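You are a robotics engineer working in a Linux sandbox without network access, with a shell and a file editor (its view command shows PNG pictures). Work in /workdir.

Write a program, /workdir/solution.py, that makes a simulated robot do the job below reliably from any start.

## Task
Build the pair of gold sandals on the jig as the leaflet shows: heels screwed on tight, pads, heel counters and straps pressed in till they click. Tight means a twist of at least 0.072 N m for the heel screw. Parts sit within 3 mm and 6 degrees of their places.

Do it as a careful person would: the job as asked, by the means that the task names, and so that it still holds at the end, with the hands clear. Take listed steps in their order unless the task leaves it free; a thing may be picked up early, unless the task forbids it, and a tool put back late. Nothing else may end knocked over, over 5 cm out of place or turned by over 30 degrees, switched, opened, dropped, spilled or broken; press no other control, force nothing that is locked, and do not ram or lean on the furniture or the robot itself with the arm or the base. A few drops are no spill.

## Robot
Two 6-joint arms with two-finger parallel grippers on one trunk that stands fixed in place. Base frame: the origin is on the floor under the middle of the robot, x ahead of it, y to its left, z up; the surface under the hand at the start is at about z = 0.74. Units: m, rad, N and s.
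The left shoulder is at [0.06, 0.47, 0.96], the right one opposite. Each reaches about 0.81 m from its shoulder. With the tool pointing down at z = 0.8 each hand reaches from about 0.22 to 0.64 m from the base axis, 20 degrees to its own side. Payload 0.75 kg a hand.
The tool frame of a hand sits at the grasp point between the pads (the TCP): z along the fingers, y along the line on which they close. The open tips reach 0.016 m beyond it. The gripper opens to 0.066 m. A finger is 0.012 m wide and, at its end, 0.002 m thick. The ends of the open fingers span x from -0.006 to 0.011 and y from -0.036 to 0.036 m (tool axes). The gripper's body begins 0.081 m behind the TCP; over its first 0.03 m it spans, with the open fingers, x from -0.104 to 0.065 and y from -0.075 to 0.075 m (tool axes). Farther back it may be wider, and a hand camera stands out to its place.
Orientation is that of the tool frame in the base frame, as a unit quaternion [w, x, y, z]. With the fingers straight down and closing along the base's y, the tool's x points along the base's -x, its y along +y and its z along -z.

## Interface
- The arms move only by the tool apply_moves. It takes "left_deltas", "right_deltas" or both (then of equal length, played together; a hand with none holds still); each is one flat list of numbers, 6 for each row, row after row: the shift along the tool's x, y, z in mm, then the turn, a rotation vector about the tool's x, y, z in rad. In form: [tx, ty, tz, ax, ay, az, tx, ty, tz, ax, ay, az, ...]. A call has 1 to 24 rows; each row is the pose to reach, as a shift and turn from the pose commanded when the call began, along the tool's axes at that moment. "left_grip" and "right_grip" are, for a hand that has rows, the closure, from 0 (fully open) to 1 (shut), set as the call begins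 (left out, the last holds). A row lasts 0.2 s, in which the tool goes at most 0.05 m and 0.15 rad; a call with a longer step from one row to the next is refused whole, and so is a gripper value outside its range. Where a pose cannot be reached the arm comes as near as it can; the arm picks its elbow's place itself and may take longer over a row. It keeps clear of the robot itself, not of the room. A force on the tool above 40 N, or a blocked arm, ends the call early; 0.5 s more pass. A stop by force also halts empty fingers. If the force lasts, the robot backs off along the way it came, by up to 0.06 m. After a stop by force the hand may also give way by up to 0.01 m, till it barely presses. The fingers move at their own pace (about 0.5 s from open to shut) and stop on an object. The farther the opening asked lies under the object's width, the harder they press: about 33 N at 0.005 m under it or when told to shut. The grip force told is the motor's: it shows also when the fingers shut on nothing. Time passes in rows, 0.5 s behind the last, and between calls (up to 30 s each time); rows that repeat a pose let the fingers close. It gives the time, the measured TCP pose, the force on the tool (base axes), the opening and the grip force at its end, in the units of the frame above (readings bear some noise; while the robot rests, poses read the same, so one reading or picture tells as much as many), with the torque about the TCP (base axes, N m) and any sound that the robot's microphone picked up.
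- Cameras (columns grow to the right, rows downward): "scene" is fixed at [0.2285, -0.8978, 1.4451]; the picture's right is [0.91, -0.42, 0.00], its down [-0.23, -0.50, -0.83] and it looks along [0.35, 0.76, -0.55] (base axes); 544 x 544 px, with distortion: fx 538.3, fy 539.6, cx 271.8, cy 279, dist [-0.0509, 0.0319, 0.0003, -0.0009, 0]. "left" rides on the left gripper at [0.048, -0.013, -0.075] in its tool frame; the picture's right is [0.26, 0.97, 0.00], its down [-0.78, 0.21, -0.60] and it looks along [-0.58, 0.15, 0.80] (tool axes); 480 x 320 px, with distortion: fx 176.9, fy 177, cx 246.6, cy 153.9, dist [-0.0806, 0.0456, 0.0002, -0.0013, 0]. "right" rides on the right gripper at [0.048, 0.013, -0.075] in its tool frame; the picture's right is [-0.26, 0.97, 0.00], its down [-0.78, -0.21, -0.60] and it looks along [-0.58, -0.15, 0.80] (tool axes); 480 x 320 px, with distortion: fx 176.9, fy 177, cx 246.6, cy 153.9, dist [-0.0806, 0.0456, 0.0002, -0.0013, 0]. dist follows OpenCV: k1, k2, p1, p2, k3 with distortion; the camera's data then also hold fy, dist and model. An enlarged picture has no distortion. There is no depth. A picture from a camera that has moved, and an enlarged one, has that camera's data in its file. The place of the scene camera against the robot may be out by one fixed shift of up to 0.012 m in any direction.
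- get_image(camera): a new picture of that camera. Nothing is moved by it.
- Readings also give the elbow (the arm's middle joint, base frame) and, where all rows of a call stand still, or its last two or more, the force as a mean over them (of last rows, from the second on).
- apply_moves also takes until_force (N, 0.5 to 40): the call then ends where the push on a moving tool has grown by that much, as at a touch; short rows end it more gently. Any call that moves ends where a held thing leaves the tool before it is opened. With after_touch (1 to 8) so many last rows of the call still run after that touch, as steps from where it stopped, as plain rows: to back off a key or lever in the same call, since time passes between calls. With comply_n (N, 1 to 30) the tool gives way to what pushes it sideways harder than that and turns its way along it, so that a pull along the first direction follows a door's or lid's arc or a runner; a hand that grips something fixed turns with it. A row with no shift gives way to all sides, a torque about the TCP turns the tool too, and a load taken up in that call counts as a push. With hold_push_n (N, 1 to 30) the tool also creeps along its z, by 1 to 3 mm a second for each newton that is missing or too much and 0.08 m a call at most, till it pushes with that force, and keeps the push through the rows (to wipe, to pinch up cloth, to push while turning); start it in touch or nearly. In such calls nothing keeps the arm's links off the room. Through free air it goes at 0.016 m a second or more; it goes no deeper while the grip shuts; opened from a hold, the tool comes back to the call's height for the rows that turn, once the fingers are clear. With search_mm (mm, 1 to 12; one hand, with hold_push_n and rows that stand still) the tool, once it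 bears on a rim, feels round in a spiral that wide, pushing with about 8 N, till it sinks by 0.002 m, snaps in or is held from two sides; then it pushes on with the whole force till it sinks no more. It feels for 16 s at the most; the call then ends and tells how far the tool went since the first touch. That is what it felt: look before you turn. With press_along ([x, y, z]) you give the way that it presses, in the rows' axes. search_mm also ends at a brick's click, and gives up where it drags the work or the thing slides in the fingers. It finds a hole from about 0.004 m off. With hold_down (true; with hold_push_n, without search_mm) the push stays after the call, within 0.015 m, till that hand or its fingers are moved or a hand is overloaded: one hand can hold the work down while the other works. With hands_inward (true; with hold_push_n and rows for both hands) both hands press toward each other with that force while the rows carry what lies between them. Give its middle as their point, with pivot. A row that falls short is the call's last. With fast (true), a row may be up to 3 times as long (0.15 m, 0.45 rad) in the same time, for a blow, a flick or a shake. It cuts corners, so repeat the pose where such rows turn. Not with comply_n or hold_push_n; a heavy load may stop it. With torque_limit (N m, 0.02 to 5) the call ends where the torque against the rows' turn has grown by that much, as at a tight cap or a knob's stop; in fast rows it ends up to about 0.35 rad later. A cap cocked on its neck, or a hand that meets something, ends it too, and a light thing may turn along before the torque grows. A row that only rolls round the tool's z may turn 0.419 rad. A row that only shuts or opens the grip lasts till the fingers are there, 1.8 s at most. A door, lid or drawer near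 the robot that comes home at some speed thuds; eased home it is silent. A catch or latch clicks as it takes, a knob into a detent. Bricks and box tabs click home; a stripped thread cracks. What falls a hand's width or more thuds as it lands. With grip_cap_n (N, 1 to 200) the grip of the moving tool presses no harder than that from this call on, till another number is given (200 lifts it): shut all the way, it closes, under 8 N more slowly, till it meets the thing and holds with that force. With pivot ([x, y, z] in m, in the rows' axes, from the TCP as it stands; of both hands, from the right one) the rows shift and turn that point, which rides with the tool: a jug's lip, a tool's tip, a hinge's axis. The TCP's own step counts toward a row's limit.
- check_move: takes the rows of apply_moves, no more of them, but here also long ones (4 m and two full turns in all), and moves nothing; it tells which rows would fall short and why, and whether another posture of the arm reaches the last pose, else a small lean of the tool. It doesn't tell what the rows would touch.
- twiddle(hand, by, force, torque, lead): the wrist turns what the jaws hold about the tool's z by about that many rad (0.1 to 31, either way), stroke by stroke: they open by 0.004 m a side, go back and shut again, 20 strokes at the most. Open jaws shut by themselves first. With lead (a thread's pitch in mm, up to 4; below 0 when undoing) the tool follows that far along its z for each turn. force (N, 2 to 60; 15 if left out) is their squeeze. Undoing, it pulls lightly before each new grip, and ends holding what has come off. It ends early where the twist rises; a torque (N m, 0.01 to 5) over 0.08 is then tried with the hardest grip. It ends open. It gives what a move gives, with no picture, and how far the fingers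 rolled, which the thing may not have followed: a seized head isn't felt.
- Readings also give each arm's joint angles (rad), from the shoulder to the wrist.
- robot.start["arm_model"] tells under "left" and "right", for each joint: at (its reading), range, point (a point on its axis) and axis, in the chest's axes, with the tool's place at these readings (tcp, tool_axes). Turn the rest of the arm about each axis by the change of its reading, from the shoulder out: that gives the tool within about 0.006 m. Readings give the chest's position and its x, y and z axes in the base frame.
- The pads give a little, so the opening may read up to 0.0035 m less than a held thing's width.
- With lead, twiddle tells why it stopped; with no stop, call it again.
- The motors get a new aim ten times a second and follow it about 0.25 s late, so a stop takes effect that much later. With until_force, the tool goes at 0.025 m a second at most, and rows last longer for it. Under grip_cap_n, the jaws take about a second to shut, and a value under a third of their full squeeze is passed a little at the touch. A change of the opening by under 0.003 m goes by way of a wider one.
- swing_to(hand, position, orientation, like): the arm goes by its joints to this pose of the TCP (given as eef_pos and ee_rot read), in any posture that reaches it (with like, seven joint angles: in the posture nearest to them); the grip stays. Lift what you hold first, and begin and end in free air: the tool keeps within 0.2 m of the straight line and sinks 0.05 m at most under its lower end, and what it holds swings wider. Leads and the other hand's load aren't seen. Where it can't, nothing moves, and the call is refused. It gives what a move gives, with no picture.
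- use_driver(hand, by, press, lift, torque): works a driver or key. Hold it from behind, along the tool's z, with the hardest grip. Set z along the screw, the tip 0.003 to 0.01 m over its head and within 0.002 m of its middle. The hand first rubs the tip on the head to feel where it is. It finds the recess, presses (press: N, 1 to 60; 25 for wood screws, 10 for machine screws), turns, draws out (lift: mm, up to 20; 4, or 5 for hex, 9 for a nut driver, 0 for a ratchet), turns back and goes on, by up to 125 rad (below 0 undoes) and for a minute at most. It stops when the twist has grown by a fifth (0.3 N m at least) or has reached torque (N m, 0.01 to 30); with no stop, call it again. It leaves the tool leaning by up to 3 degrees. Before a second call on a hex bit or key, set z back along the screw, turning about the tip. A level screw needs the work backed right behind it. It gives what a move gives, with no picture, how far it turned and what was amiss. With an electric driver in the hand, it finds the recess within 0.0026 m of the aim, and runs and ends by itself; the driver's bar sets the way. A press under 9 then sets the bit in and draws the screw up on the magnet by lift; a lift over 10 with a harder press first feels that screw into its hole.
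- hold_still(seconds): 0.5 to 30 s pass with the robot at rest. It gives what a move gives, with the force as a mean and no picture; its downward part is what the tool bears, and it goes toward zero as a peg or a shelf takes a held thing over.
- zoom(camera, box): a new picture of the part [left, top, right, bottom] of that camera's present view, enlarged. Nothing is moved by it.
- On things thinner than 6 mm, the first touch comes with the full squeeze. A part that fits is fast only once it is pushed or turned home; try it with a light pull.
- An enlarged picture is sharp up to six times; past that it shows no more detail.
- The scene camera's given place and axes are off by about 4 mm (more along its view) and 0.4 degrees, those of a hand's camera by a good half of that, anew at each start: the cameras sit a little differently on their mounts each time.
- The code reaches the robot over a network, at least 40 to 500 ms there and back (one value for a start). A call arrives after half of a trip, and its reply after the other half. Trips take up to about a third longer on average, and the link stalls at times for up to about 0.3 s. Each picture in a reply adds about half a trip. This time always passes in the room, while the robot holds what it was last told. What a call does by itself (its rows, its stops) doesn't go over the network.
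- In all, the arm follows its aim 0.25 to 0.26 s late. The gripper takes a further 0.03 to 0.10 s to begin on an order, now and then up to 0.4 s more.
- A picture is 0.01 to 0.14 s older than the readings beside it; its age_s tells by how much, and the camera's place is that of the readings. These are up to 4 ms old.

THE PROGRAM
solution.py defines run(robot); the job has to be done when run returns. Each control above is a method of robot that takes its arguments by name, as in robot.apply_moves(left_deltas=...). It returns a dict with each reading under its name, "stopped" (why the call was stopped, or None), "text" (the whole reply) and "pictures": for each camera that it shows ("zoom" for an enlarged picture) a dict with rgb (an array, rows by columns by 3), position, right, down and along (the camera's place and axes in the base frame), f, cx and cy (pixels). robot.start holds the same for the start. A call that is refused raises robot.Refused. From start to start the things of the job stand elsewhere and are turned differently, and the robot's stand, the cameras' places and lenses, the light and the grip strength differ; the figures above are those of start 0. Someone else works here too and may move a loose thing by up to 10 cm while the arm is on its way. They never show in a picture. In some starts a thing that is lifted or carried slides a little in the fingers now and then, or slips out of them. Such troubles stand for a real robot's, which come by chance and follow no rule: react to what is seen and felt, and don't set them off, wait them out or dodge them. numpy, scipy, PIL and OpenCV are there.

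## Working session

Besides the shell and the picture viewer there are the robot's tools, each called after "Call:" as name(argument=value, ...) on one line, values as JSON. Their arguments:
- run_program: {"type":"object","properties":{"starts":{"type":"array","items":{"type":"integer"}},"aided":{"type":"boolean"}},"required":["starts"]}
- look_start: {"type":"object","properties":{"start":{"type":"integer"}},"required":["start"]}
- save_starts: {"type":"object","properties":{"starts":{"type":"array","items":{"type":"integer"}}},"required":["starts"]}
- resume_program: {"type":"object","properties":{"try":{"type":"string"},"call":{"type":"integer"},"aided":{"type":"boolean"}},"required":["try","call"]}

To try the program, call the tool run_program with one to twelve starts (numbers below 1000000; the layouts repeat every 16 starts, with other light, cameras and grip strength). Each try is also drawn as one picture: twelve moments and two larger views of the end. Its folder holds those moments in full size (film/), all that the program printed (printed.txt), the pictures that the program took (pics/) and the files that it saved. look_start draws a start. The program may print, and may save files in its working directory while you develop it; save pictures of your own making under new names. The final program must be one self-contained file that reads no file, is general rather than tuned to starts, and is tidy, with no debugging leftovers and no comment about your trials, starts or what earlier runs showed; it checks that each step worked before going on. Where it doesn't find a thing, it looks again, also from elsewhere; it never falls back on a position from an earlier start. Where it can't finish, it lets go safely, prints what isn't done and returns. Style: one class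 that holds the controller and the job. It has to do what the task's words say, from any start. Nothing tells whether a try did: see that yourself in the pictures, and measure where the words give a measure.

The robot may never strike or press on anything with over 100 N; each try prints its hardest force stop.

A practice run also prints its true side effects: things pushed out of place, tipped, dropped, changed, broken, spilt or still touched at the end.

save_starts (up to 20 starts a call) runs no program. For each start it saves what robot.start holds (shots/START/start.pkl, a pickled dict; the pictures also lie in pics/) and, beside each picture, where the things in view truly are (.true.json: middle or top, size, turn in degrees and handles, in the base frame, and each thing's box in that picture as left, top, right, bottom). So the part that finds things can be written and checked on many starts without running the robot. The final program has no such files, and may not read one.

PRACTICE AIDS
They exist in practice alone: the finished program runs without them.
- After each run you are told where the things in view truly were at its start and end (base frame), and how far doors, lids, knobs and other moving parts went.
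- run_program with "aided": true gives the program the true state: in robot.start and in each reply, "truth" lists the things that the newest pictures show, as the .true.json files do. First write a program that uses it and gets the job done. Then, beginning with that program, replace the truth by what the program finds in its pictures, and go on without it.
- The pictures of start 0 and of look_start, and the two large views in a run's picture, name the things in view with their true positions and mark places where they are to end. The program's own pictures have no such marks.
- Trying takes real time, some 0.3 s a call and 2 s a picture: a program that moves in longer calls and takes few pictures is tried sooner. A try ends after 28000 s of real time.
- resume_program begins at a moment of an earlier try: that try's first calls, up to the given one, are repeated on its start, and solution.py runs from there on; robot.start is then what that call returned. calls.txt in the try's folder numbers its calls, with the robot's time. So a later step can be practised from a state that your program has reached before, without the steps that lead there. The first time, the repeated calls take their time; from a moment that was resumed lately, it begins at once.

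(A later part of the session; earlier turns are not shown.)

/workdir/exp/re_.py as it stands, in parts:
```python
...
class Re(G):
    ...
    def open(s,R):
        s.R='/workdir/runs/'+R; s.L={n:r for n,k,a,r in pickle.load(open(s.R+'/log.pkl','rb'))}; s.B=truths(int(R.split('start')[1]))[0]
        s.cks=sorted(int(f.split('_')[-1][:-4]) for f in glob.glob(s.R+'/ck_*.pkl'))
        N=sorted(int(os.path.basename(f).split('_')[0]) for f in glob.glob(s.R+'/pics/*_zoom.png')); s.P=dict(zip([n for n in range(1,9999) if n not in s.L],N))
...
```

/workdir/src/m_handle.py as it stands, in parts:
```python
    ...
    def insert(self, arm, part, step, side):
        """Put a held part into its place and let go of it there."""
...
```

```bash
cd /workdir; sed -n 1940,2035p solution.py
```

```text
            for view in wholes + quarters:
                view.smooth, view.camera.local = None, tool_at(arm, view.joints) @ mount_of(arm)
        return wholes, quarters

    def viewpoint(self, arm, points, liking, subject=None):
        """The best tool pose from which the camera sees these points, or None.

        liking(towards, distance) is the cost of looking from each direction and distance.
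        """
        points = np.reshape(points, (-1, 3))
        azimuth, height, distance, roll = (v.ravel() for v in np.meshgrid(
            around(24), np.arange(15, 90, 14) * DEG, (0.16, 0.2, 0.25, 0.31, 0.38, 0.46), around(16)))
        towards = np.c_[np.cos(azimuth) * np.cos(height), np.sin(azimuth) * np.cos(height), np.sin(height)]
        cameras = np.tile(np.eye(4), (len(roll), 1, 1))
        cameras[:, :3, 3] = points.mean(0) + towards * distance[:, None]
        cameras[:, :3, :3] = (facing(-towards, -EZ) @ Rotation.from_rotvec(np.outer(roll, EZ)).as_matrix()
                              @ rot(-0.35 * EX))
        tools = cameras @ inv(mount_of(arm))
        joints = joints_for(arm, tools)
        cost = liking(towards, distance) + 0.25 * np.abs(joints - arm.joints).max(1)
        good = np.flatnonzero((leeway(joints) > 0.08) & (cost < np.inf))
        hands = carried(tools[good], hand_balls(WIDEST))
        good = good[(lowest(hands) > CRUISING) & (off_trunk(arm, hands) > 0.02)]
        other, best = self.other(arm), (np.inf, None)
        around_it = self.bodies(subject) + self.blinds(other, other.joints)
        for k in good[np.argsort(cost[good])][:400]:
            if cost[k] > best[0]:
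                break
            things, arms, _ = self.clearance(arm, arm_balls(arm, joints[k]), 0.03)
            if things > 0.025 and arms > 0.045:
                eye = cameras[k, :3, 3]
                depth = cast(eye, unit(points - eye), around_it + self.blinds(arm, joints[k])[:2])[0]
                hidden = np.mean(depth < np.linalg.norm(points - eye, axis=1) - 3 * MM)
                if cost[k] + 4 * hidden < best[0] and self.route(arm, joints[k]) is not None:
                    best = (cost[k] + 4 * hidden, tools[k])
        return best[1]

    def inspect(self, point, radius, count, subject=None, seen=()):
        """Enlarged pictures of a place from different sides, also from those in seen."""
        points = point + 0.4 * radius * np.array([0 * EX, EX, -EX, EY, -EY])
        views, seen = [], list(seen)

        def liking(towards, distance):
            again = sum(np.maximum(towards @ way, 0) ** 2 + 0.4 * (towards[:, :2] @ way[:2]) ** 2 for way in seen)
            return 5 * abs(towards[:, 2] - 0.65) + 8 * np.maximum(distance, 3.2 * radius - distance) + 2.5 * again

        for arm in self.free_arms(point):
            while len(views) < count:
                tool = self.viewpoint(arm, points, liking, subject)
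                if tool is None:
                    break
                self.travel(arm, tool, WIDEST)
                views.append(self.snap(arm, point, radius))
                seen.append(unit(views[-1].camera.local[:3, 3] - point))
        return views

    def free_arms(self, point):
        """The arms that hold nothing, the nearer to a point first; the other gets out of its way."""
        arms = sorted((arm for arm in self.arms.values() if arm.held is None),
                      key=lambda arm: np.linalg.norm(arm.base[:3, 3] - point))
        if len(arms) > 1 and np.linalg.norm((tool_at(arms[1], arms[1].joints)[:3, 3] - point)[:2]) < 0.25:
            self.park(arms[1])
        return arms

    def watch(self, arm, points, subject):
        """Bring the other hand's camera to look across this arm's work. Gives the arms that see it."""
        other = self.other(arm)
        own = unit((tool_at(arm, arm.joints) @ mount_of(arm))[:3, 3] - points.mean(0))

        def liking(towards, distance):
            return 5 * abs(towards[:, 2] - 0.45) + 6 * distance + 3 * (towards @ own) ** 2

        tool = None if other.held is not None else self.viewpoint(other, points, liking, subject)
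        if tool is None:
            return [arm]
        self.travel(other, tool, WIDEST)
        return [arm, other]

    def measure(self, views, part, doubt=(3, 6), marks=(), reaches=(16, 8, 4)):
        """Fit a part to pictures, and to the marks in them. Gives the share of its outline found."""
        free = [loose(part, spread(*doubt))]
        free += [loose(mark, spread((0.7, 0.7, 0.2), (0.2, 0.2, 0.5))) for mark in marks if among(mark, self.parts)]
        free += [loose(view.camera, spread(1, 0.15) if marks else spread(0.4, 0.08)) for view in views]
        result = fit(views, [part, *marks], self.bodies(), free, reaches)
        share = result.found[0] / (result.shown[0] + 8)
        if share < SEEN:
            for item in free:
                item.frame.local = item.about
        return share

    def glance(self, arms, part):
        return [self.snap(arm, middle_of(part), part.shape.radius + 0.01) for arm in arms]

    # ------------------------------------------------------------ finding

    def missing(self):
```

```bash
cd /workdir; sed -n 2325,2688p solution.py
```

```text
            else:
                break
        part.in_doubt = True
        if self.holder(part) is not None:
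            part.missed.append(inv(part.local))
            self.put_down(self.holder(part))
        raise RuntimeError("no way to bring the %s to its place" % part.kind.name)

    # ------------------------------------------------------------ fitting

    def marks(self, step, side):
        """The things against which the part of a step is lined up."""
        return [self.jig] + ([] if step == "heel" else [self.shoes[side]["heel" if step == "sole" else "sole"]])

    def gauge(self, arms, part, step, side, doubt=(3, 6)):
        """Measure a part against its shoe. Gives its seat, turned as the part is."""
        lead, radius = apply(world(part), part.kind.lead), min(part.shape.radius + 0.012, 0.05)
        views = [self.snap(arm, lead + 0.25 * radius * EZ, radius) for arm in arms]
        if step == "sole":
            views += self.glance(arms, part)
        if self.measure(views, part, doubt, self.marks(step, side)) < SEEN:
            part.in_doubt = True
            raise RuntimeError("the %s is not seen where it should be" % part.kind.name)
        return self.nearest_seat(part, step, side)

    def nearest_seat(self, part, step, side):
        seat = min(self.seat(step, side) @ part.kind.turns, key=lambda frame: apart(frame, world(part))[1])
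        return seat @ pose(turn=rotvec(inv(seat) @ world(part)) * EZ * (len(part.kind.turns) > 2))

    def insert(self, arm, part, step, side):
        """Put a held part into its place and let go of it there."""
        kind, above = part.kind, (part.kind.entry + 9 * MM) * EZ
        seat = self.goal_costs(arm, part, self.present_grasp(arm), self.seat(step, side))[1][0]
        self.approach(arm, shifted(seat, above + 0.025 * EZ) @ inv(part.local), seat @ inv(part.local))
        self.measure_in_hand(arm)
        self.glide(arm, shifted(seat, above + 3 * MM * EZ) @ inv(part.local))
        spots = kind.lead + np.outer((0, 1, -1), min(kind.shape.radius / 2, 0.02) * EY)
        arms = self.watch(arm, apply(seat, np.vstack([spots + kind.entry * EZ, spots + above])), part)
        for aside in ((0, 0), (0, 0), (0.7, 0), (-0.35, 0.6), (-0.35, -0.6)):
            for _ in range(3):
                seat = self.gauge(arms, part, step, side)
                wrong = offset(world(part) @ pose(kind.lead), shifted(seat, above) @ pose(kind.lead))
                if np.hypot(*wrong[:2]) < 2.5 * MM and wrong[2] > -3 * MM and np.linalg.norm(wrong[3:]) < 2 * DEG:
                    break
                self.glide(arm, shifted(seat, above) @ inv(part.local), 0.004)
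            tool = shifted(seat, np.r_[aside, 0] * MM) @ inv(part.local)
            height = self.creep(arm, tool, apply(part.local, kind.lead), kind.entry, kind.proud + 0.2 * MM)
            if part.fast or height < max(kind.entry - 2.5 * MM, 3 * MM) - 0.4 * kind.proud:
                break
            self.glide(arm, shifted(tool_at(arm, arm.joints), above - height * EZ), 0.004)
        else:
            part.missed.append(inv(part.local))
            self.put_down(arm)
            raise RuntimeError("the %s does not go in" % kind.name)
        if part.fast or step in CLICKING and central(self.present_grasp(arm), kind.lead)[0]:
            self.bear_down(arm, part)
        self.detach(arm)
        if step == "screw":
            part.local = seat
        self.grip(arm, arm.opening)
        self.back_off(arm)
        self.check(arms, part, step, side)

    def bear_down(self, arm, part):
        """Press on a part harder and harder till it clicks. A light push stays, for letting go.

        A pad comes off again under a small shove, so an arm that grips it stirs no more than it must.
        """
        start, force = tool_at(arm, arm.joints), -1
        while force < 20 and not part.fast and apart(tool_at(arm, arm.joints), start)[0] < 5 * MM:
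            force += 3
            self.push(arm, force, apply(world(part), part.kind.lead))
        if force > 5 or part.kind.name != "pad" or arm.held is None:
            self.push(arm, 3.5, apply(world(part), part.kind.lead))

    def accept(self, part, step, side, leniency=1.0):
        """Count a part as put in if it sits in its place. From the screw on, all ride on the sole."""
        shoe, wrong = self.shoes[side], offset(world(part), self.nearest_seat(part, step, side))
        sizes = np.abs([np.hypot(*wrong[:2]) / MM, wrong[2] / MM, np.hypot(*wrong[3:5]) / DEG, wrong[5] / DEG])
        if self.holder(part) is not None or np.any(sizes / leniency > FITS[step]):
            return False
        shoe[step], part.fast = part, part.fast or step in ("heel", "sole")
        for name in shoe.keys() - {"sole"} if "screw" in shoe else ():
            hang(shoe[name], shoe["sole"])
        return True

    def check(self, arms, part, step, side):
        """See that a part has clicked or at least sits in its place; if not, it counts as loose."""
        self.shoes[side].pop(step, None)
        if part.fast:
            part.local, part.parent = self.nearest_seat(part, step, side), None
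        else:
            self.gauge(arms, part, step, side, (1.5, 3))
        if not self.accept(part, step, side):
            raise RuntimeError("the %s does not sit right" % part.kind.name)

    def touch(self, arm, tool, distance=0.03):
        """Set the shut fingertips on something, coming along the fingers from a distance."""
        arm.opening = 2 * MM
        self.approach(arm, shifted(tool, 7 * MM * EZ) @ pose(-distance * EZ), tool, arm.opening)
        self.glide(arm, shifted(tool, 7 * MM * EZ))
        self.creep(arm, tool, TIP, 0, -3 * MM)

    def press(self, step, side):
        """Press a part that stands in its holes till it clicks."""
        part = self.shoes[side][step]
        ways = part.kind.presses
        own = ways.cost + sum(1.0 * alike(ways, tool) for tool in part.missed)
        costs = np.array([own + effort(arm, ways, world(part)[None], self.bodies(part))[0]
                          for arm in self.arms.values()])
        if costs.min() == np.inf:
            raise RuntimeError("no way to press the " + step)
        hand, k = np.unravel_index(costs.argmin(), costs.shape)
        arm, way = self.arms[HANDS[hand]], ways[[k]]
        part.missed.append(way.tool[0])
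        if way.width[0] > 0:
            self.pinch_part(arm, part, way)
        else:
            self.touch(arm, world(part) @ way.tool[0])
        self.bear_down(arm, part)
        self.grip(arm, arm.opening)
        self.back_off(arm)
        self.check(self.watch(arm, middle_of(part)[None], part), part, step, side)
        if not part.fast:
            raise RuntimeError("the %s has not clicked in" % step)

    def over_screw(self, screw):
        """The arm that stands best on a screw, upright but not stretched, and the axes of its tool there."""
        best = (np.inf,)
        for lean, arm in itertools.product(np.arange(15), self.free_arms(middle_of(screw))):
            outward = unit((middle_of(screw) - arm.base[:3, 3]) * (1, 1, 0))
            axes = rot(np.cross(outward, EZ) * lean * DEG) @ facing(-EZ, np.cross(EZ, outward))
            joints = joints_for(arm, np.array([pose(middle_of(screw) + rise * EZ, axes) @ pose(-SPINDLE)
                                               for rise in (0, 0.02)]))
            cost = (lean / 5) ** 2 + (max(0.95 - joints[0, 2], 0) / 0.2) ** 2
            if leeway(joints).min() > 0.02 and cost < best[0]:
                best = (cost, arm, axes)
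        if best[0] == np.inf:
            raise RuntimeError("the screw is out of reach")
        return best[1:]

    def steady(self, arm, side):
        """Hold the front of a sole down with the shut fingertips, if the other arm leaves room."""
        sole, ways, other = self.shoes[side]["sole"], pokes(TOE_TOP), self.other(arm)
        frames = world(sole) @ [pose(x * MM * EX) for x in (140, 165)]
        cost = (ways.cost + effort(arm, ways, frames, self.bodies(sole))).ravel()
        tools, there = (frames[:, None] @ ways.tool).reshape(-1, 4, 4), arm_balls(other, other.joints)
        for k in np.flatnonzero(cost < LAST_RESORT):
            clear = between(arm_balls(arm, joints_for(arm, tools[k])), there)
            cost[k] += 100 * max(0.05 - clear, 0) + overdrawn(clear - 0.026, MM)
        tool = tools[cost.argmin()]
        before = joints_for(arm, shifted(tool, 7 * MM * EZ) @ pose(-0.07 * EZ))
        if cost.min() < LAST_RESORT and self.route(arm, before) is None:
            self.park(arm)
        if cost.min() < LAST_RESORT and self.route(arm, before) is not None:
            self.touch(arm, tool, 0.07)
            self.push(arm, 6, apply(tool, TIP))
            arm.task = "steadying"

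    def screw_hole(self, side):
        return apply(world(self.shoes[side]["sole"]), SEAT_TOP * MM * EZ)

    def find_head(self, arms, side):
        """Measure where a screw's head is now. Gives a close picture of its top."""
        screw = self.shoes[side]["screw"]
        screw.local[2, 3] = SEAT_TOP * MM + max(RUN_DOWN - screw.turned, 0) * THREAD
        views = [self.snap(arm, world(screw)[:3, 3], 0.03) for arm in arms]
        self.measure(views, screw, ((1.2, 1.2, 0.3), 0.5), self.marks("screw", side))
        close = self.snap(arms[0], world(screw)[:3, 3])
        close.camera = views[0].camera
        return head_patch(close, screw)

    def look_along_shoe(self, arm):
        """Roll the hand till its camera looks from the heel towards the toe."""
        x, y, _ = tool_at(arm, arm.joints)[:3, :2] @ mount_of(arm)[:2, 3]
        self.roll(arm, (rolled(arm) + math.atan2(y, x)) % (2 * math.pi) - math.pi)

    def on_screw(self, arm, axes, screw, height):
        """The tool's pose with its tips so high over the sole round a screw, and its last joint as it is."""
        place = np.r_[world(screw)[:2, 3], screw.floor + height]
        joints = np.r_[joints_for(arm, pose(place, axes) @ pose(-SPINDLE))[:5], arm.joints[5]]
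        return pose(place, tool_at(arm, joints)[:3, :3]) @ pose(-SPINDLE)

    def take_head(self, arm, axes, screw, height):
        """Shut the fingers on a screw's head, with their tips at a height or on the sole. Tells whether they hold it.

        They press down, lest the thread drag the heel round, and a little along their own lean,
        lest they tip the shoe.
        """
        self.settle(arm, self.on_screw(arm, axes, screw, OVER_HEAD), (2, 2.5), SPINDLE, 2)
        tool = self.on_screw(arm, axes, screw, height)
        if height:
            self.creep(arm, tool, SPINDLE, 0.5 * MM, 0.5 * MM)
            self.settle(arm, tool, (1.6, 1.1), SPINDLE, 3)
        else:
            screw.floor += np.clip(self.creep(arm, tool, SPINDLE, 2 * MM, -4 * MM), -3 * MM, 2 * MM)
        across, along, _ = self.miss(arm, tool, SPINDLE)[:3] * (1, 1, 0) @ tool[:3, :3]
        if abs(across) > 2 * MM or abs(along) > 3 * MM:
            return False
        centred = arm.joints + small_move(arm, self.miss(arm, tool, SPINDLE) * (1, 1, 0, 0, 0, 0), SPINDLE)
        way = 1.3 * axes[:, 2] * (1, 1, 0) + 0.04 * EX - EZ
        if not height:
            self.follow(arm, [centred], 0.004, force=8 * way, point=apply(tool, SPINDLE))
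        self.grip(arm, 0)
        self.follow(arm, [centred], 0.004, force=13 * way, point=apply(tool, SPINDLE))
        return 6 * MM < arm.gap < 11 * MM

    def stroke(self, arm, axes, screw, height):
        """Turn a screw on, near its end only by an eighth of a turn. Gives how far the fingers turned."""
        by = 0.0
        self.roll(arm, STROKE_START[arm.hand])
        if self.take_head(arm, axes, screw, height):
            start = rolled(arm)
            # The robot ends the move if the head slips out of the fingers.
            with contextlib.suppress(RuntimeError):
                self.roll(arm, start + np.clip(RUN_DOWN + 2 - screw.turned, SHORT_STROKE, LONG_STROKE))
            by = rolled(arm) - start
        screw.turned += by
        self.follow(arm, [arm.joints], 0.004, arm.opening)
        self.glide(arm, self.on_screw(arm, axes, screw, OVER_HEAD), 0.004)
        if not arm.aim_known:
            self.swing(arm, arm.joints)
        self.look_along_shoe(arm)
        return by

    def tighten(self, side):
        """Run a screw down with the fingers, till its cross has twice stayed behind their hardest grip.

        The twist at which they slip lies well over the one asked for. The pad holds only on a head near
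        the middle of its hole. Fingertips that rest on the sole drag it to the left, and where they
        don't, the thread drags it to the right: each stroke is made in the way that centres the head.
        """
        screw = self.shoes[side]["screw"]
        arm, axes = self.over_screw(screw)
        over, screw.floor = pose(world(screw)[:3, 3], axes) @ pose(-SPINDLE), self.screw_hole(side)[2]
        arm.task, arm.opening, helper, self.shaken = "turning", 0.018, self.other(arm), True
        self.approach(arm, shifted(over, 0.016 * EZ), over, arm.opening)
        self.look_along_shoe(arm)
        self.settle(arm, self.on_screw(arm, axes, screw, OVER_HEAD), (2, 2.5), SPINDLE, 2)
        shank = self.screw_hole(side) + np.outer((2, 5, 8), MM * EZ)
        arms = self.watch(arm, shank, screw)
        head, slips, by = self.find_head(arms, side), 0, 0
        if np.hypot(*axes[:2, 2]) > TIPPING_LEAN:
            self.steady(helper, side)
        for _ in range(22):
            left = RUN_DOWN - screw.turned
            clear = by > 2 and left > 0 and screw.local[1, 3] < (-0.15 if left > LONG_STROKE else 0.15) * MM
            by = self.stroke(arm, axes, screw, clear * np.clip(left * THREAD, 1.9 * MM, 3.5 * MM))
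            before, head = head, self.find_head(arms[:1] if helper.task else arms, side)
            slips += abs(by - SHORT_STROKE) < 0.2 and unturned(before, head)
            if slips == 2 or screw.turned > RUN_DOWN + 9:
                break
        self.back_off(arm, 0.025)
        if helper.task:
            self.back_off(helper, 0.08)
            arms = self.watch(arm, shank, screw)
        arm.task = helper.task = None
        self.gauge(arms, screw, "screw", side, ((1.5, 1.5, 3), 1))
        proud = screw.local[2, 3] - SEAT_TOP * MM
        if slips < 2 or proud > 1.3 * MM:
            screw.turned = RUN_DOWN - proud / THREAD
            raise RuntimeError("the screw does not get tight")
        screw.local, screw.fast = pose(SEAT_TOP * MM * EZ), True

    # ------------------------------------------------------------ the job

    def undone(self):
        """The steps that are left, in the leaflet's order, each with the shoes that need it."""
        left = [(step, [side for side, shoe in self.shoes.items() if step not in shoe or not shoe[step].fast])
                for step in STEPS]
        return [(step, sides) for step, sides in left if sides]

    def free_hands(self):
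        """After a mishap, take note of what has been dropped and bring the hands into free air."""
        for arm in self.arms.values():
            if arm.held is not None and arm.held.fast:
                self.detach(arm)
        for arm in filter(dropped, self.arms.values()):
            part, middle = arm.held, middle_of(arm.held)
            self.detach(arm)
            floor = support(middle[None], [body for body in self.known(part) if CREAM in body.shape.paint])[0]
            part.local, part.in_doubt = shifted(part.local, (floor + 0.012 - middle[2]) * EZ), True
        for arm in sorted(self.arms.values(), key=lambda arm: arm.held is not None):
            arm.task = None
            if arm.held is None and self.clearance(arm, arm_balls(arm, arm.joints), 0.02)[:2].min() < 0.008:
                self.grip(arm, arm.opening)
                self.back_off(arm)
            if not arm.aim_known:
                tool = tool_at(arm, arm.joints)
                self.follow(arm, [self.raised(arm, arm.joints, tool[2, 3] + rise) for rise in (0.015, 0.04)], 0.006)
                self.swing(arm, arm.joints)

    def get_ready(self):
        """Make sure of whatever is in doubt, and of the parts for the next step."""
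        self.free_hands()
        for side in HANDS:
            if self.shaken and "sole" in self.shoes[side]:
                self.look_over(side)
        self.shaken = False
        for part in [part for part in self.parts if part.in_doubt]:
            if self.holder(part) is None:
                self.find_again(part)
            else:
                self.measure_in_hand(self.holder(part))
        if any(kind.name.endswith(step) for kind in self.missing() for step, _ in self.undone()[:1]):
            self.search_bench()

    def advance(self):
        """Do the next thing that the leaflet asks for."""
        step, sides = self.undone()[0]
        begun = [side for side in sides if step in self.shoes[side]]
        laden = [arm for arm in self.arms.values()
                 if arm.held is not None and (begun or not arm.held.kind.name.endswith(step))]
        if laden:
            self.put_down(laden[0])
        elif begun and step == "screw":
            self.tighten(begun[0])
        elif begun:
            self.press(step, begun[0])
        elif not any(self.accept(part, step, side) for side in sides for part in self.spare(step)):
            side, part = self.choose(step, sides)
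            self.insert(self.fetch(part, self.seat(step, side)), part, step, side)

    def start_up(self):
        self.find_board()
        for arm in self.arms.values():
            self.survey(arm)
        for arm in self.arms.values():
            self.swing(arm, arm.joints)

    def build(self):
        """Work through the leaflet, and look the shoes over after each mishap and at the end."""
        self.start_up()
        mishaps = collections.Counter()
        while self.undone() or self.shaken:
            try:
                self.get_ready()
                if self.undone():
                    self.advance()
                    self.shaken = self.shaken or not self.undone()
            except self.troubles as trouble:
                print("Mishap at %.0f s: %s" % (self.clock, trouble))
                self.shaken = True
                mishaps[len(self.undone())] += 1
                if max(mishaps.values()) > PATIENCE:
                    raise

    def run(self):
        try:
            self.build()
        except self.troubles as trouble:
            print("Giving up:", trouble)
        for arm in self.arms.values():
            with contextlib.suppress(*self.troubles):
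                self.free_hands()
                if arm.held is not None:
                    self.put_down(arm)
                self.park(arm)
        for step, sides in self.undone():
            print("Not done: %s of the %s sandal" % (step, " and the ".join(sides)))


def run(robot):
    Cobbler(robot).run()
```

View /workdir/runs/065_start109/film.png

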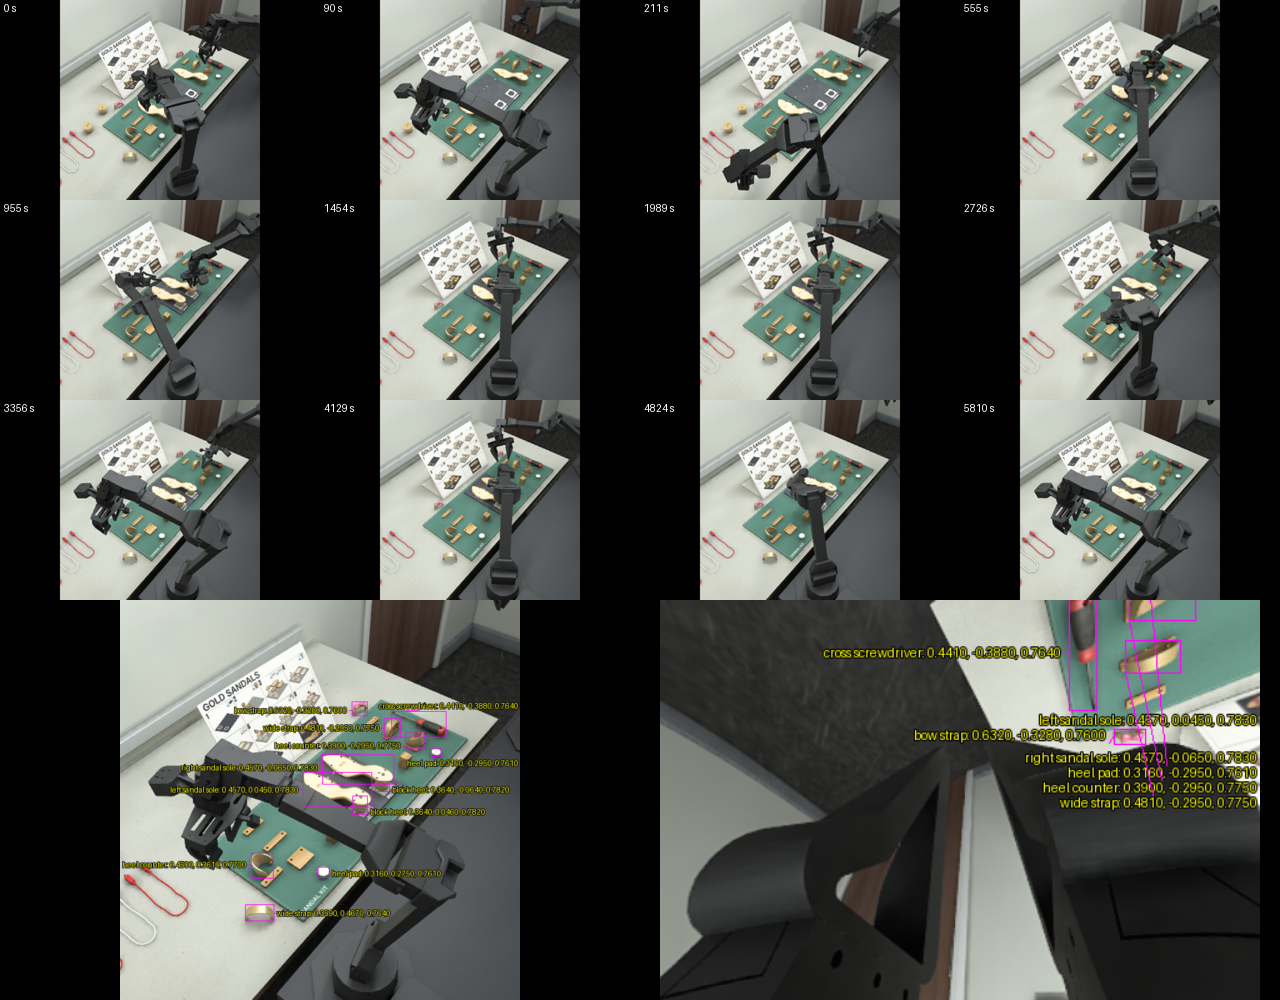

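```bash
cd /workdir; head -3 runs/065_start109/calls.txt; awk '{print}' runs/065_start109/calls.txt | cut -c1-110 | grep -n -E " 1(4[6-9][0-9]|50[0-9])\.[0-9]" | tail -50; ls runs/065_start109/pics | head -5
```

```text
1 7.6 s zoom
2 8.7 s zoom
3 9.7 s zoom
982:982 1460.0 s apply_moves
983:983 1462.0 s apply_moves
984:984 1463.3 s apply_moves
985:985 1464.7 s apply_moves
986:986 1466.1 s apply_moves
987:987 1468.5 s apply_moves
988:988 1470.0 s apply_moves
989:989 1470.4 s zoom
990:990 1470.8 s zoom
991:991 1471.3 s zoom
992:992 1473.4 s apply_moves
993:993 1474.8 s apply_moves
994:994 1475.7 s apply_moves
995:995 1476.7 s apply_moves
996:996 1477.7 s apply_moves
997:997 1478.7 s apply_moves
998:998 1479.6 s apply_moves
999:999 1480.6 s apply_moves
1000:1000 1481.6 s apply_moves
1001:1001 1482.6 s apply_moves
1002:1002 1483.5 s apply_moves
1003:1003 1484.5 s apply_moves
1004:1004 1485.5 s apply_moves
1005:1005 1486.5 s apply_moves
1006:1006 1487.4 s apply_moves
1007:1007 1488.8 s apply_moves
1008:1008 1490.8 s apply_moves
1009:1009 1492.2 s apply_moves
1010:1010 1493.5 s apply_moves
1011:1011 1494.9 s apply_moves
1012:1012 1497.1 s apply_moves
1013:1013 1498.8 s apply_moves
1014:1014 1499.0 s zoom
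1015:1015 1499.4 s zoom
1016:1016 1499.9 s zoom
1017:1017 1502.5 s apply_moves
1018:1018 1503.8 s apply_moves
1019:1019 1504.1 s zoom
1020:1020 1504.5 s zoom
1021:1021 1509.7 s apply_moves
000_left.json
000_left.png
000_right.json
000_right.png
000_scene.json
```

```bash
cd /workdir; ls runs/065_start109/pics | sed -n '6,14p'; cat runs/065_start109/pics/$(ls runs/065_start109/pics | grep json | sed -n 10p); echo; head -1020 runs/065_start109/calls.txt | grep -c -E "zoom|get_image"; ls tools; cat tools/mont.py; sed -n 440,700p solution.py
```

```text
000_scene.png
001_zoom.json
001_zoom.png
003_zoom.json
003_zoom.png
004_zoom.json
004_zoom.png
009_zoom.json
009_zoom.png
{"position": [0.3428, 0.2732, 1.0702], "right": [-0.3939, 0.905, -0.1605], "down": [0.7373, 0.4154, 0.5327], "along": [0.5488, 0.0916, -0.831], "f": 335.1, "cx": 27.9, "cy": 302.1, "age_s": 0.037}
262
__pycache__
build.py
ed.py
l.sh
logged.py
mont.py
unused.py
import sys, cv2, numpy as np
def mont(files, out, cols=2, scale=1.0):
    ims=[cv2.imread(f) if isinstance(f,str) else f for f in files]
    if scale!=1: ims=[cv2.resize(i,None,fx=scale,fy=scale,interpolation=cv2.INTER_CUBIC if scale>1 else cv2.INTER_AREA) for i in ims]
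    h=max(i.shape[0] for i in ims); w=max(i.shape[1] for i in ims)
    rows=(len(ims)+cols-1)//cols
    M=np.zeros((rows*h,cols*w,3),np.uint8)
    for k,i in enumerate(ims):
        M[(k//cols)*h:(k//cols)*h+i.shape[0],(k%cols)*w:(k%cols)*w+i.shape[1]]=i
    cv2.imwrite(out,M)
if __name__=='__main__':
    mont(sys.argv[4:], sys.argv[1], int(sys.argv[2]), float(sys.argv[3]))

LEAFLET_LEAN = 27 * DEG


def leaflet_shape(half):
    """The leaflet and its prop, from the middle of its lower edge: z runs up the sheet."""
    return mesh(box((0, -half, 0), (4, half, 300), ANY), box((4, 60 - half, 80), (80, half - 60, 200), ANY))


# ---------------------------------------------------------------- pictures

# For each paint: mean and spread of log brightness, warmth and redness, against the table top.
COLOURS = np.array([
    [0.00, 0.00, 0.00, 0.22, 0.07, 0.04],
    [-0.55, -0.36, -0.22, 0.25, 0.10, 0.06],
    [-0.58, -0.14, 0.06, 0.25, 0.07, 0.04],
    [0.25, -0.04, 0.02, 0.30, 0.07, 0.05],
    [-0.25, 0.52, -0.06, 0.35, 0.18, 0.06],
    [0.25, 0.24, 0.01, 0.20, 0.10, 0.05],
    [-0.30, 0.50, -0.12, 0.40, 0.18, 0.08],
    [-0.15, 0.45, -0.02, 0.40, 0.14, 0.06],
    [-0.40, 0.90, -0.22, 0.50, 0.35, 0.12],
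    [-0.25, 0.35, 0.55, 0.40, 0.16, 0.20],
    [-0.40, -0.08, 0.00, 0.60, 0.14, 0.09],
    [-1.20, 0.30, -0.03, 0.50, 0.35, 0.12],
    [-0.90, 0.55, -0.10, 0.40, 0.25, 0.10],
    [-0.55, 0.90, 0.50, 0.40, 0.25, 0.18],
    [-1.70, -0.05, 0.02, 0.45, 0.14, 0.08],
    [-0.60, 0.00, 0.00, 1.50, 0.90, 0.60]], np.float32)


def tones(rgb):
    """Log brightness, warmth (red over blue) and redness (magenta over green)."""
    r, g, b = np.moveaxis(np.log(np.asarray(rgb, np.float32) + 6), -1, 0)
    return np.stack([(r + g + b) / 3, r - b, (r + b) / 2 - g], -1)


def misfit(tone, paint):
    """The squared distance of tones from what a paint should look like."""
    return ((tone - COLOURS[paint, :3]) / COLOURS[paint, 3:]) ** 2 @ np.ones(3, np.float32)


def likeness(tone, paint):
    return (1 + misfit(tone, paint) / 5) ** -4 / np.prod(COLOURS[paint, 3:])


def make_view(picture, camera, blinds=()):
    """An undistorted picture, with the frame of its camera and the robot's parts as they stood."""
    rgb = picture["rgb"]
    tone = tones(rgb[::4, ::4]).reshape(-1, 3)
    grey = tone[(np.abs(tone[:, 1] - 0.05) < 0.22) & (np.abs(tone[:, 2]) < 0.1) & (tone[:, 0] > 4.7)]
    white = np.median(grey, 0) if len(grey) > 100 else np.array([5.15, 0.06, -0.02])
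    return Record(rgb=rgb, camera=camera, blinds=list(blinds), f=float(picture["f"]), white=white,
                  centre=np.array([picture["cx"], picture["cy"]], float) - PIXEL_MIDDLE,
                  size=np.array(rgb.shape[1::-1]),
                  smooth=cv2.GaussianBlur(rgb.astype(np.float32), (0, 0), 0.7))


PIXEL_MIDDLE = 0.5


def project(view, points):
    """Pixels and depths of world points."""
    seen = apply(inv(world(view.camera)), points)
    return view.centre + view.f * seen[..., :2] / np.maximum(seen[..., 2:], 1e-4), seen[..., 2]


def sight(view, pixels):
    """The eye and the unit rays through pixels."""
    frame = world(view.camera)
    rays = np.c_[(np.reshape(pixels, (-1, 2)) - view.centre) / view.f]
    return frame[:3, 3], unit(level(rays, 1.0) @ frame[:3, :3].T)


def framed(view, pixels, margin=0):
    return np.all((pixels >= margin) & (pixels <= view.size - 1 - margin), -1)


def lookup(image, pixels):
    flat = np.reshape(pixels, (-1, 2)).astype(np.float32)
    rows = np.zeros((len(flat) // 1024 + 1, 1024, 2), np.float32)
    rows.reshape(-1, 2)[:len(flat)] = flat
    values = cv2.remap(image, rows, None, cv2.INTER_LINEAR, borderMode=cv2.BORDER_REPLICATE)
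    values = values.reshape((-1,) + image.shape[2:])[:len(flat)]
    return values.reshape(np.shape(pixels)[:-1] + image.shape[2:])


def pixel_grid(view, step):
    return np.stack(np.meshgrid(*(np.arange(step / 2, n, step) for n in view.size)), -1)


def balance(view, bodies):
    """Work out the picture's exposure and colour cast from the surfaces it should show."""
    pixels = pixel_grid(view, 16).reshape(-1, 2)
    paint = cast(*sight(view, pixels), bodies + view.blinds)[1]
    rgb = lookup(view.smooth, pixels)
    tone = tones(rgb) - COLOURS[paint, :3]
    fair = np.all(np.abs(tone - view.white) < (1.0, 0.22, 0.12), 1) & (rgb.max(1) < 250)
    plain = fair & np.isin(paint, (TABLE, MAT, JIG, WHITE, CREAM))
    if plain.sum() > 12:
        view.white = np.median(tone[plain], 0)


def outline(view, body, bodies, spacing):
    """Points along the edges of a body that should show, with the paint on either side."""
    shape, frame = body.shape, world(body)
    eye = world(view.camera)[:3, 3]
    facing = (shape.normals @ apply(inv(frame), eye) > shape.planes)[shape.pair]
    rim = facing[:, 0] != facing[:, 1]
    edges = np.flatnonzero(rim | (shape.sharp & facing[:, 0]))
    a, b = apply(frame, shape.points)[shape.ends[edges].T]
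    cuts = np.ceil(np.linalg.norm(b - a, axis=1) / 0.01 + 1e-9).astype(int)
    edge = np.repeat(np.arange(len(edges)), cuts)
    share = 1 / cuts[edge]
    begin = (np.arange(len(edge)) - (np.cumsum(cuts) - cuts)[edge]) * share
    (p, q), depth = project(view, a[edge] + (b - a)[edge] * np.array([begin, begin + share])[..., None])
    shown = (depth.min(0) > 0.02) & (framed(view, p) | framed(view, q))
    length = np.linalg.norm(q - p, axis=1) * shown
    marks = np.arange(spacing / 2, length.sum(), max(spacing, length.sum() / 500))
    k = np.searchsorted(np.cumsum(length), marks)
    along = begin[k] + share[k] * (1 - (np.cumsum(length)[k] - marks) / length[k])
    points = a[edge[k]] + (b - a)[edge[k]] * along[:, None]
    pixels, depth = project(view, points)
    normals = unit(q - p)[k] @ [[0, 1], [-1, 0]]
    probes = pixels + np.array([0, -2.2, 2.2])[:, None, None] * normals
    reach, paint, _ = (v.reshape(3, -1) for v in cast(*sight(view, probes), bodies + view.blinds))
    distance = np.linalg.norm(points - eye, axis=1)
    keep = (framed(view, pixels, 4) & (reach[0] > distance - 0.6 * MM)
            & (reach[1:].min(0) > distance - 0.012 - 12 * depth / view.f))
    return Record(view=view, body=body, points=apply(inv(frame), points[keep]), pixels=pixels[keep],
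                  normals=normals[keep], paint=paint[1:, keep], scale=view.f / depth[keep])


def find_edges(trace, reach, choices=4):
    """Search across each outline point for steps in colour that could be that edge."""
    view = trace.view
    steps = np.arange(-reach - 3, reach + 4)
    line = trace.pixels[:, None] + steps[:, None] * trace.normals[:, None]
    tangent = (trace.normals @ [[0, 1], [-1, 0]])[:, None]
    rgb = sum(lookup(view.smooth, line + k * tangent) for k in (-1.2, 0, 1.2)) / 3
    change = rgb[:, 2:] - rgb[:, :-2]
    grey = change.mean(2, keepdims=True)
    slope = np.sqrt(grey[..., 0] ** 2 + 1.5 * np.sum((change - grey) ** 2, 2))
    before, here, after = slope[:, 1:-3], slope[:, 2:-2], slope[:, 3:-1]
    tone = tones(rgb) - view.white
    burnt = rgb.max(2) > 248
    fits = []
    for part, paint in zip((slice(0, -6), slice(6, None)), trace.paint):
        wrong = misfit(tone[:, part], paint[:, None])
        bright = (COLOURS[paint, 0] > -0.45)[:, None]
        fits.append(np.where(burnt[:, part] & bright, np.minimum(wrong, 8), wrong))
    plausible = 1 / (1 + (fits[0] / 14) ** 2) / (1 + (fits[1] / 14) ** 2)
    weight = here ** 2 / (here ** 2 + 12 ** 2) * plausible
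    weight *= (here >= before) & (here > after) & (here > 3.5) & framed(view, line[:, 3:-3], 2)
    place = steps[3:-3] + 0.5 * (after - before) / np.maximum(2 * here - before - after, 1e-3)
    best = np.argsort(-weight, 1)[:, :choices]
    trace.weight = np.take_along_axis(weight, best, 1)
    trace.found = np.where(trace.weight > 0, np.take_along_axis(place, best, 1), 0)
    trace.trust = np.where(trace.paint[0] == trace.paint[1], 0.4, 1.0)
    return trace


def edge_errors(trace, blur):
    """How far each outline point is from its likely edge (pixels), how sure that is, and the
    change of that distance with the point's place."""
    view = trace.view
    points = apply(world(trace.body), trace.points)
    pixels, depth = project(view, points)
    gaps = trace.found - np.sum((pixels - trace.pixels) * trace.normals, 1)[:, None]
    spread = np.hypot(blur, 0.2 * MM * trace.scale)
    votes = trace.weight * np.exp(-0.5 * (gaps / spread[:, None]) ** 2)
    total = votes.sum(1)
    error = np.sum(votes * gaps, 1) / (total + 1e-12)
    slant = np.sum((pixels - view.centre) * trace.normals, 1) / view.f
    pull = np.c_[trace.normals, -slant] * (view.f / depth)[:, None] @ world(view.camera)[:3, :3].T
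    return Record(points=points, error=error, sure=total / (total + 0.15), spread=spread, pull=pull)


def spread(position, angle):
    """The information of a pose known to so many mm and degrees (one value, or one an axis)."""
    sigma = np.r_[np.broadcast_to(position, 3) * MM, np.broadcast_to(angle, 3) * DEG]
    return np.diag(sigma ** -2.0)


def loose(frame, information, about=None):
    """A frame that a fit may move, with what is known of it beforehand (in its parent's axes)."""
    return Record(frame=frame, information=information,
                  about=(frame.local if about is None else about).copy())


def levers(frame, points, pull):
    """How distances along pull change when a frame is nudged in its parent's axes."""
    axes = np.eye(3) if frame.parent is None else world(frame.parent)[:3, :3]
    return np.c_[pull @ axes, np.cross(points - world(frame)[:3, 3], pull) @ axes]


def fit(views, targets, bodies, free, reaches=(10, 4)):
    """Move the free frames till the targets' edges lie on the edges in the pictures.

    Gives, for each target, the share of its outline that was found and how many points showed,
    and for each free frame the covariance that is left.
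    """
    size = 6 * len(free)
    for reach in reaches:
        traces = [outline(view, body, bodies, 4 if reach < 8 else 6)
                  for view in views for body in targets]
        traces = [find_edges(trace, reach) for trace in traces if len(trace.points)]
        for blur in np.geomspace(reach / 2, max(reach / 7, 0.6), 5):
            normal, right = np.zeros((size, size)), np.zeros(size)
            for k, item in enumerate(free):
                block = slice(6 * k, 6 * k + 6)
                normal[block, block] = item.information
                right[block] = item.information @ offset(item.about, item.frame.local)
            for trace in traces:
                seen = edge_errors(trace, blur)
                rows = np.zeros((len(seen.error), size))
                for k, item in enumerate(free):
                    sign = (among(item.frame, lineage(trace.body))
                            - among(item.frame, lineage(trace.view.camera)))
                    if sign:
                        rows[:, 6 * k:6 * k + 6] = sign * levers(item.frame, seen.points, seen.pull)
                weight = 0.5 * seen.sure * trace.trust / seen.spread ** 2
                normal += rows.T @ (rows * weight[:, None])
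                right += rows.T @ (weight * seen.error)
            for item, step in zip(free, np.linalg.solve(normal, right).reshape(-1, 6)):
                item.frame.local = nudged(item.frame.local, step)
    found, shown = np.zeros((2, len(targets)))
    for trace in traces:
        k = next(k for k, body in enumerate(targets) if body is trace.body)
        found[k] += np.sum(np.minimum(edge_errors(trace, 0.8).sure / 0.7, 1) * trace.trust)
        shown[k] += trace.trust.sum()
    covariance = np.linalg.inv(normal)
    return Record(share=found / np.maximum(shown, 1), shown=shown, found=found, traces=traces,
                  covariance=[covariance[k:k + 6, k:k + 6] for k in range(0, size, 6)])


def paint_maps(view, paints, blur):
    """For each paint, how likely each pixel shows it."""
    tone = tones(view.smooth) - view.white
    tone[view.smooth.min(2) > 235] = 0
    odds = {p: likeness(tone, p) for p in (TABLE, MAT, JIG, WHITE, WOOD, CREAM, GOLD, BLACK, ANY)}
    total = sum(odds.values())
    return [cv2.GaussianBlur((odds[p] / total).astype(np.float32), (0, 0), blur) for p in paints]


def search_pose(view, points, paints, pivot, sigma, rounds=12, crowd=360):
    """The step about a pivot that lays painted world points on like colours in the picture."""
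    kinds, kind = np.unique(paints, return_inverse=True)
    weight = 1 / np.sqrt(np.bincount(kind))[kind]
    camera = inv(world(view.camera))
    sigma = np.asarray(sigma, float)
    mean, covariance = np.zeros(6), np.eye(6)
    for turn in range(rounds):
        if turn % 4 == 0:
            maps = np.array(paint_maps(view, list(kinds) + [BLACK], 6 / (1 + turn / 2)))
            maps = np.pad(maps[:-1] - 0.35 * (1 - maps[-1]), ((0, 0), (1, 1), (1, 1)))
        draws = RANDOM.multivariate_normal(mean, covariance, crowd * (4 if turn == 0 else 1))
        steps = draws * sigma
        axes = (camera[:3, :3] @ Rotation.from_rotvec(steps[:, 3:]).as_matrix()).astype(np.float32)
        seen = axes @ (points - pivot).T.astype(np.float32)
        seen += apply(camera, pivot + steps[:, :3])[:, :, None]
```

```bash
cd /workdir; ls runs/065_start109/pics | grep png | sort -n | awk -F_ '$1>=975 && $1<=1060' | tr '\n' ' '; echo; ls runs/065_start109/pics | grep png | sort -n | tail -2; wc -l runs/065_start109/calls.txt; for t in 1717 1857 2046 2835 3103 3752; do grep -E " ($((t-1))|$t)\.[0-9] s" runs/065_start109/calls.txt | tr '\n' ';'; echo; done; for s in 100 101 102 103 104 105 106 107 108 110 111; do tail -1 runs/065_start$s/calls.txt; done
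```

```text
987_zoom.png 988_zoom.png 989_zoom.png 1005_zoom.png 1006_zoom.png 1007_zoom.png 1024_zoom.png 1025_zoom.png 1026_zoom.png 1051_zoom.png 1052_zoom.png 1053_zoom.png 
3460_zoom.png
3461_zoom.png
3375 runs/065_start109/calls.txt
1152 1716.8 s apply_moves;1153 1717.1 s zoom;1154 1717.5 s zoom;
1233 1856.0 s apply_moves;1234 1857.4 s apply_moves;1235 1857.6 s zoom;
1359 2046.1 s apply_moves;1360 2046.4 s zoom;1361 2046.8 s zoom;
1741 2834.6 s apply_moves;1742 2834.8 s zoom;1743 2835.2 s zoom;
1938 3103.0 s apply_moves;1939 3103.2 s zoom;1940 3103.7 s zoom;
2307 3752.0 s apply_moves;2308 3752.2 s zoom;2309 3752.6 s zoom;
1651 2269.3 s apply_moves
1643 2443.7 s apply_moves
1651 2197.1 s apply_moves
1518 2357.5 s apply_moves
1560 2346.5 s apply_moves
1615 2447.9 s apply_moves
1475 2471.4 s apply_moves
1570 2422.9 s apply_moves
1665 2482.1 s apply_moves
1465 2107.2 s apply_moves
1641 3044.9 s apply_moves
```

```bash
cd /workdir; python - <<'E'
import glob,os,re,sys
sys.path.insert(0,'tools')
from mont import mont
d='runs/065_start109'
pics=sorted([f for f in glob.glob(d+'/pics/*.png') if not os.path.basename(f).startswith('000')], key=lambda f:int(os.path.basename(f).split('_')[0]))
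calls=[l.split() for l in open(d+'/calls.txt')]
z=[int(c[0]) for c in calls if c[3] in('zoom','get_image')]
print(len(pics),len(z))
nums=[int(os.path.basename(f).split('_')[0]) for f in pics]
print(nums[:40]); print(z[:40])
print([n for n in nums if 1040<n<1260]); print([n for n in z if 950<n<1160])
print(nums[-12:], z[-12:])
E
```

```text
1242 1242
[1, 3, 4, 9, 10, 11, 12, 13, 16, 17, 18, 19, 20, 22, 24, 25, 26, 27, 30, 31, 32, 33, 34, 37, 38, 39, 40, 41, 44, 45, 46, 47, 48, 51, 52, 53, 54, 55, 57, 58]
[1, 2, 3, 7, 8, 9, 10, 11, 13, 14, 15, 16, 17, 19, 20, 21, 22, 23, 25, 26, 27, 28, 29, 31, 32, 33, 34, 35, 37, 38, 39, 40, 41, 43, 44, 45, 46, 47, 49, 50]
[1051, 1052, 1053, 1076, 1077, 1078, 1081, 1082, 1085, 1088, 1090, 1093, 1096, 1099, 1101, 1104, 1106, 1109, 1111, 1121, 1123, 1126, 1127, 1128, 1129, 1155, 1156, 1157, 1158, 1164, 1165, 1166, 1187, 1188, 1189, 1213, 1214, 1215, 1218, 1219, 1222, 1225, 1228, 1230, 1233, 1235, 1238, 1245, 1246, 1247]
[963, 964, 965, 989, 990, 991, 1014, 1015, 1016, 1019, 1020, 1023, 1026, 1028, 1031, 1033, 1036, 1038, 1041, 1043, 1046, 1048, 1058, 1060, 1063, 1064, 1065, 1066, 1091, 1092, 1093, 1094, 1100, 1101, 1102, 1123, 1124, 1125, 1148, 1149, 1150, 1153, 1154, 1157]
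[3417, 3420, 3422, 3424, 3430, 3431, 3432, 3455, 3456, 3457, 3460, 3461] [3329, 3332, 3334, 3336, 3342, 3343, 3344, 3367, 3368, 3369, 3372, 3373]
```

```bash
cd /workdir; p=runs/065_start109/pics; python tools/mont.py tmp/a.png 3 0.8 $p/1081_zoom.png $p/1082_zoom.png $p/1078_zoom.png $p/1218_zoom.png $p/1219_zoom.png $p/1215_zoom.png $p/3460_zoom.png $p/3461_zoom.png $p/3457_zoom.png
```

```text
(no output)
```

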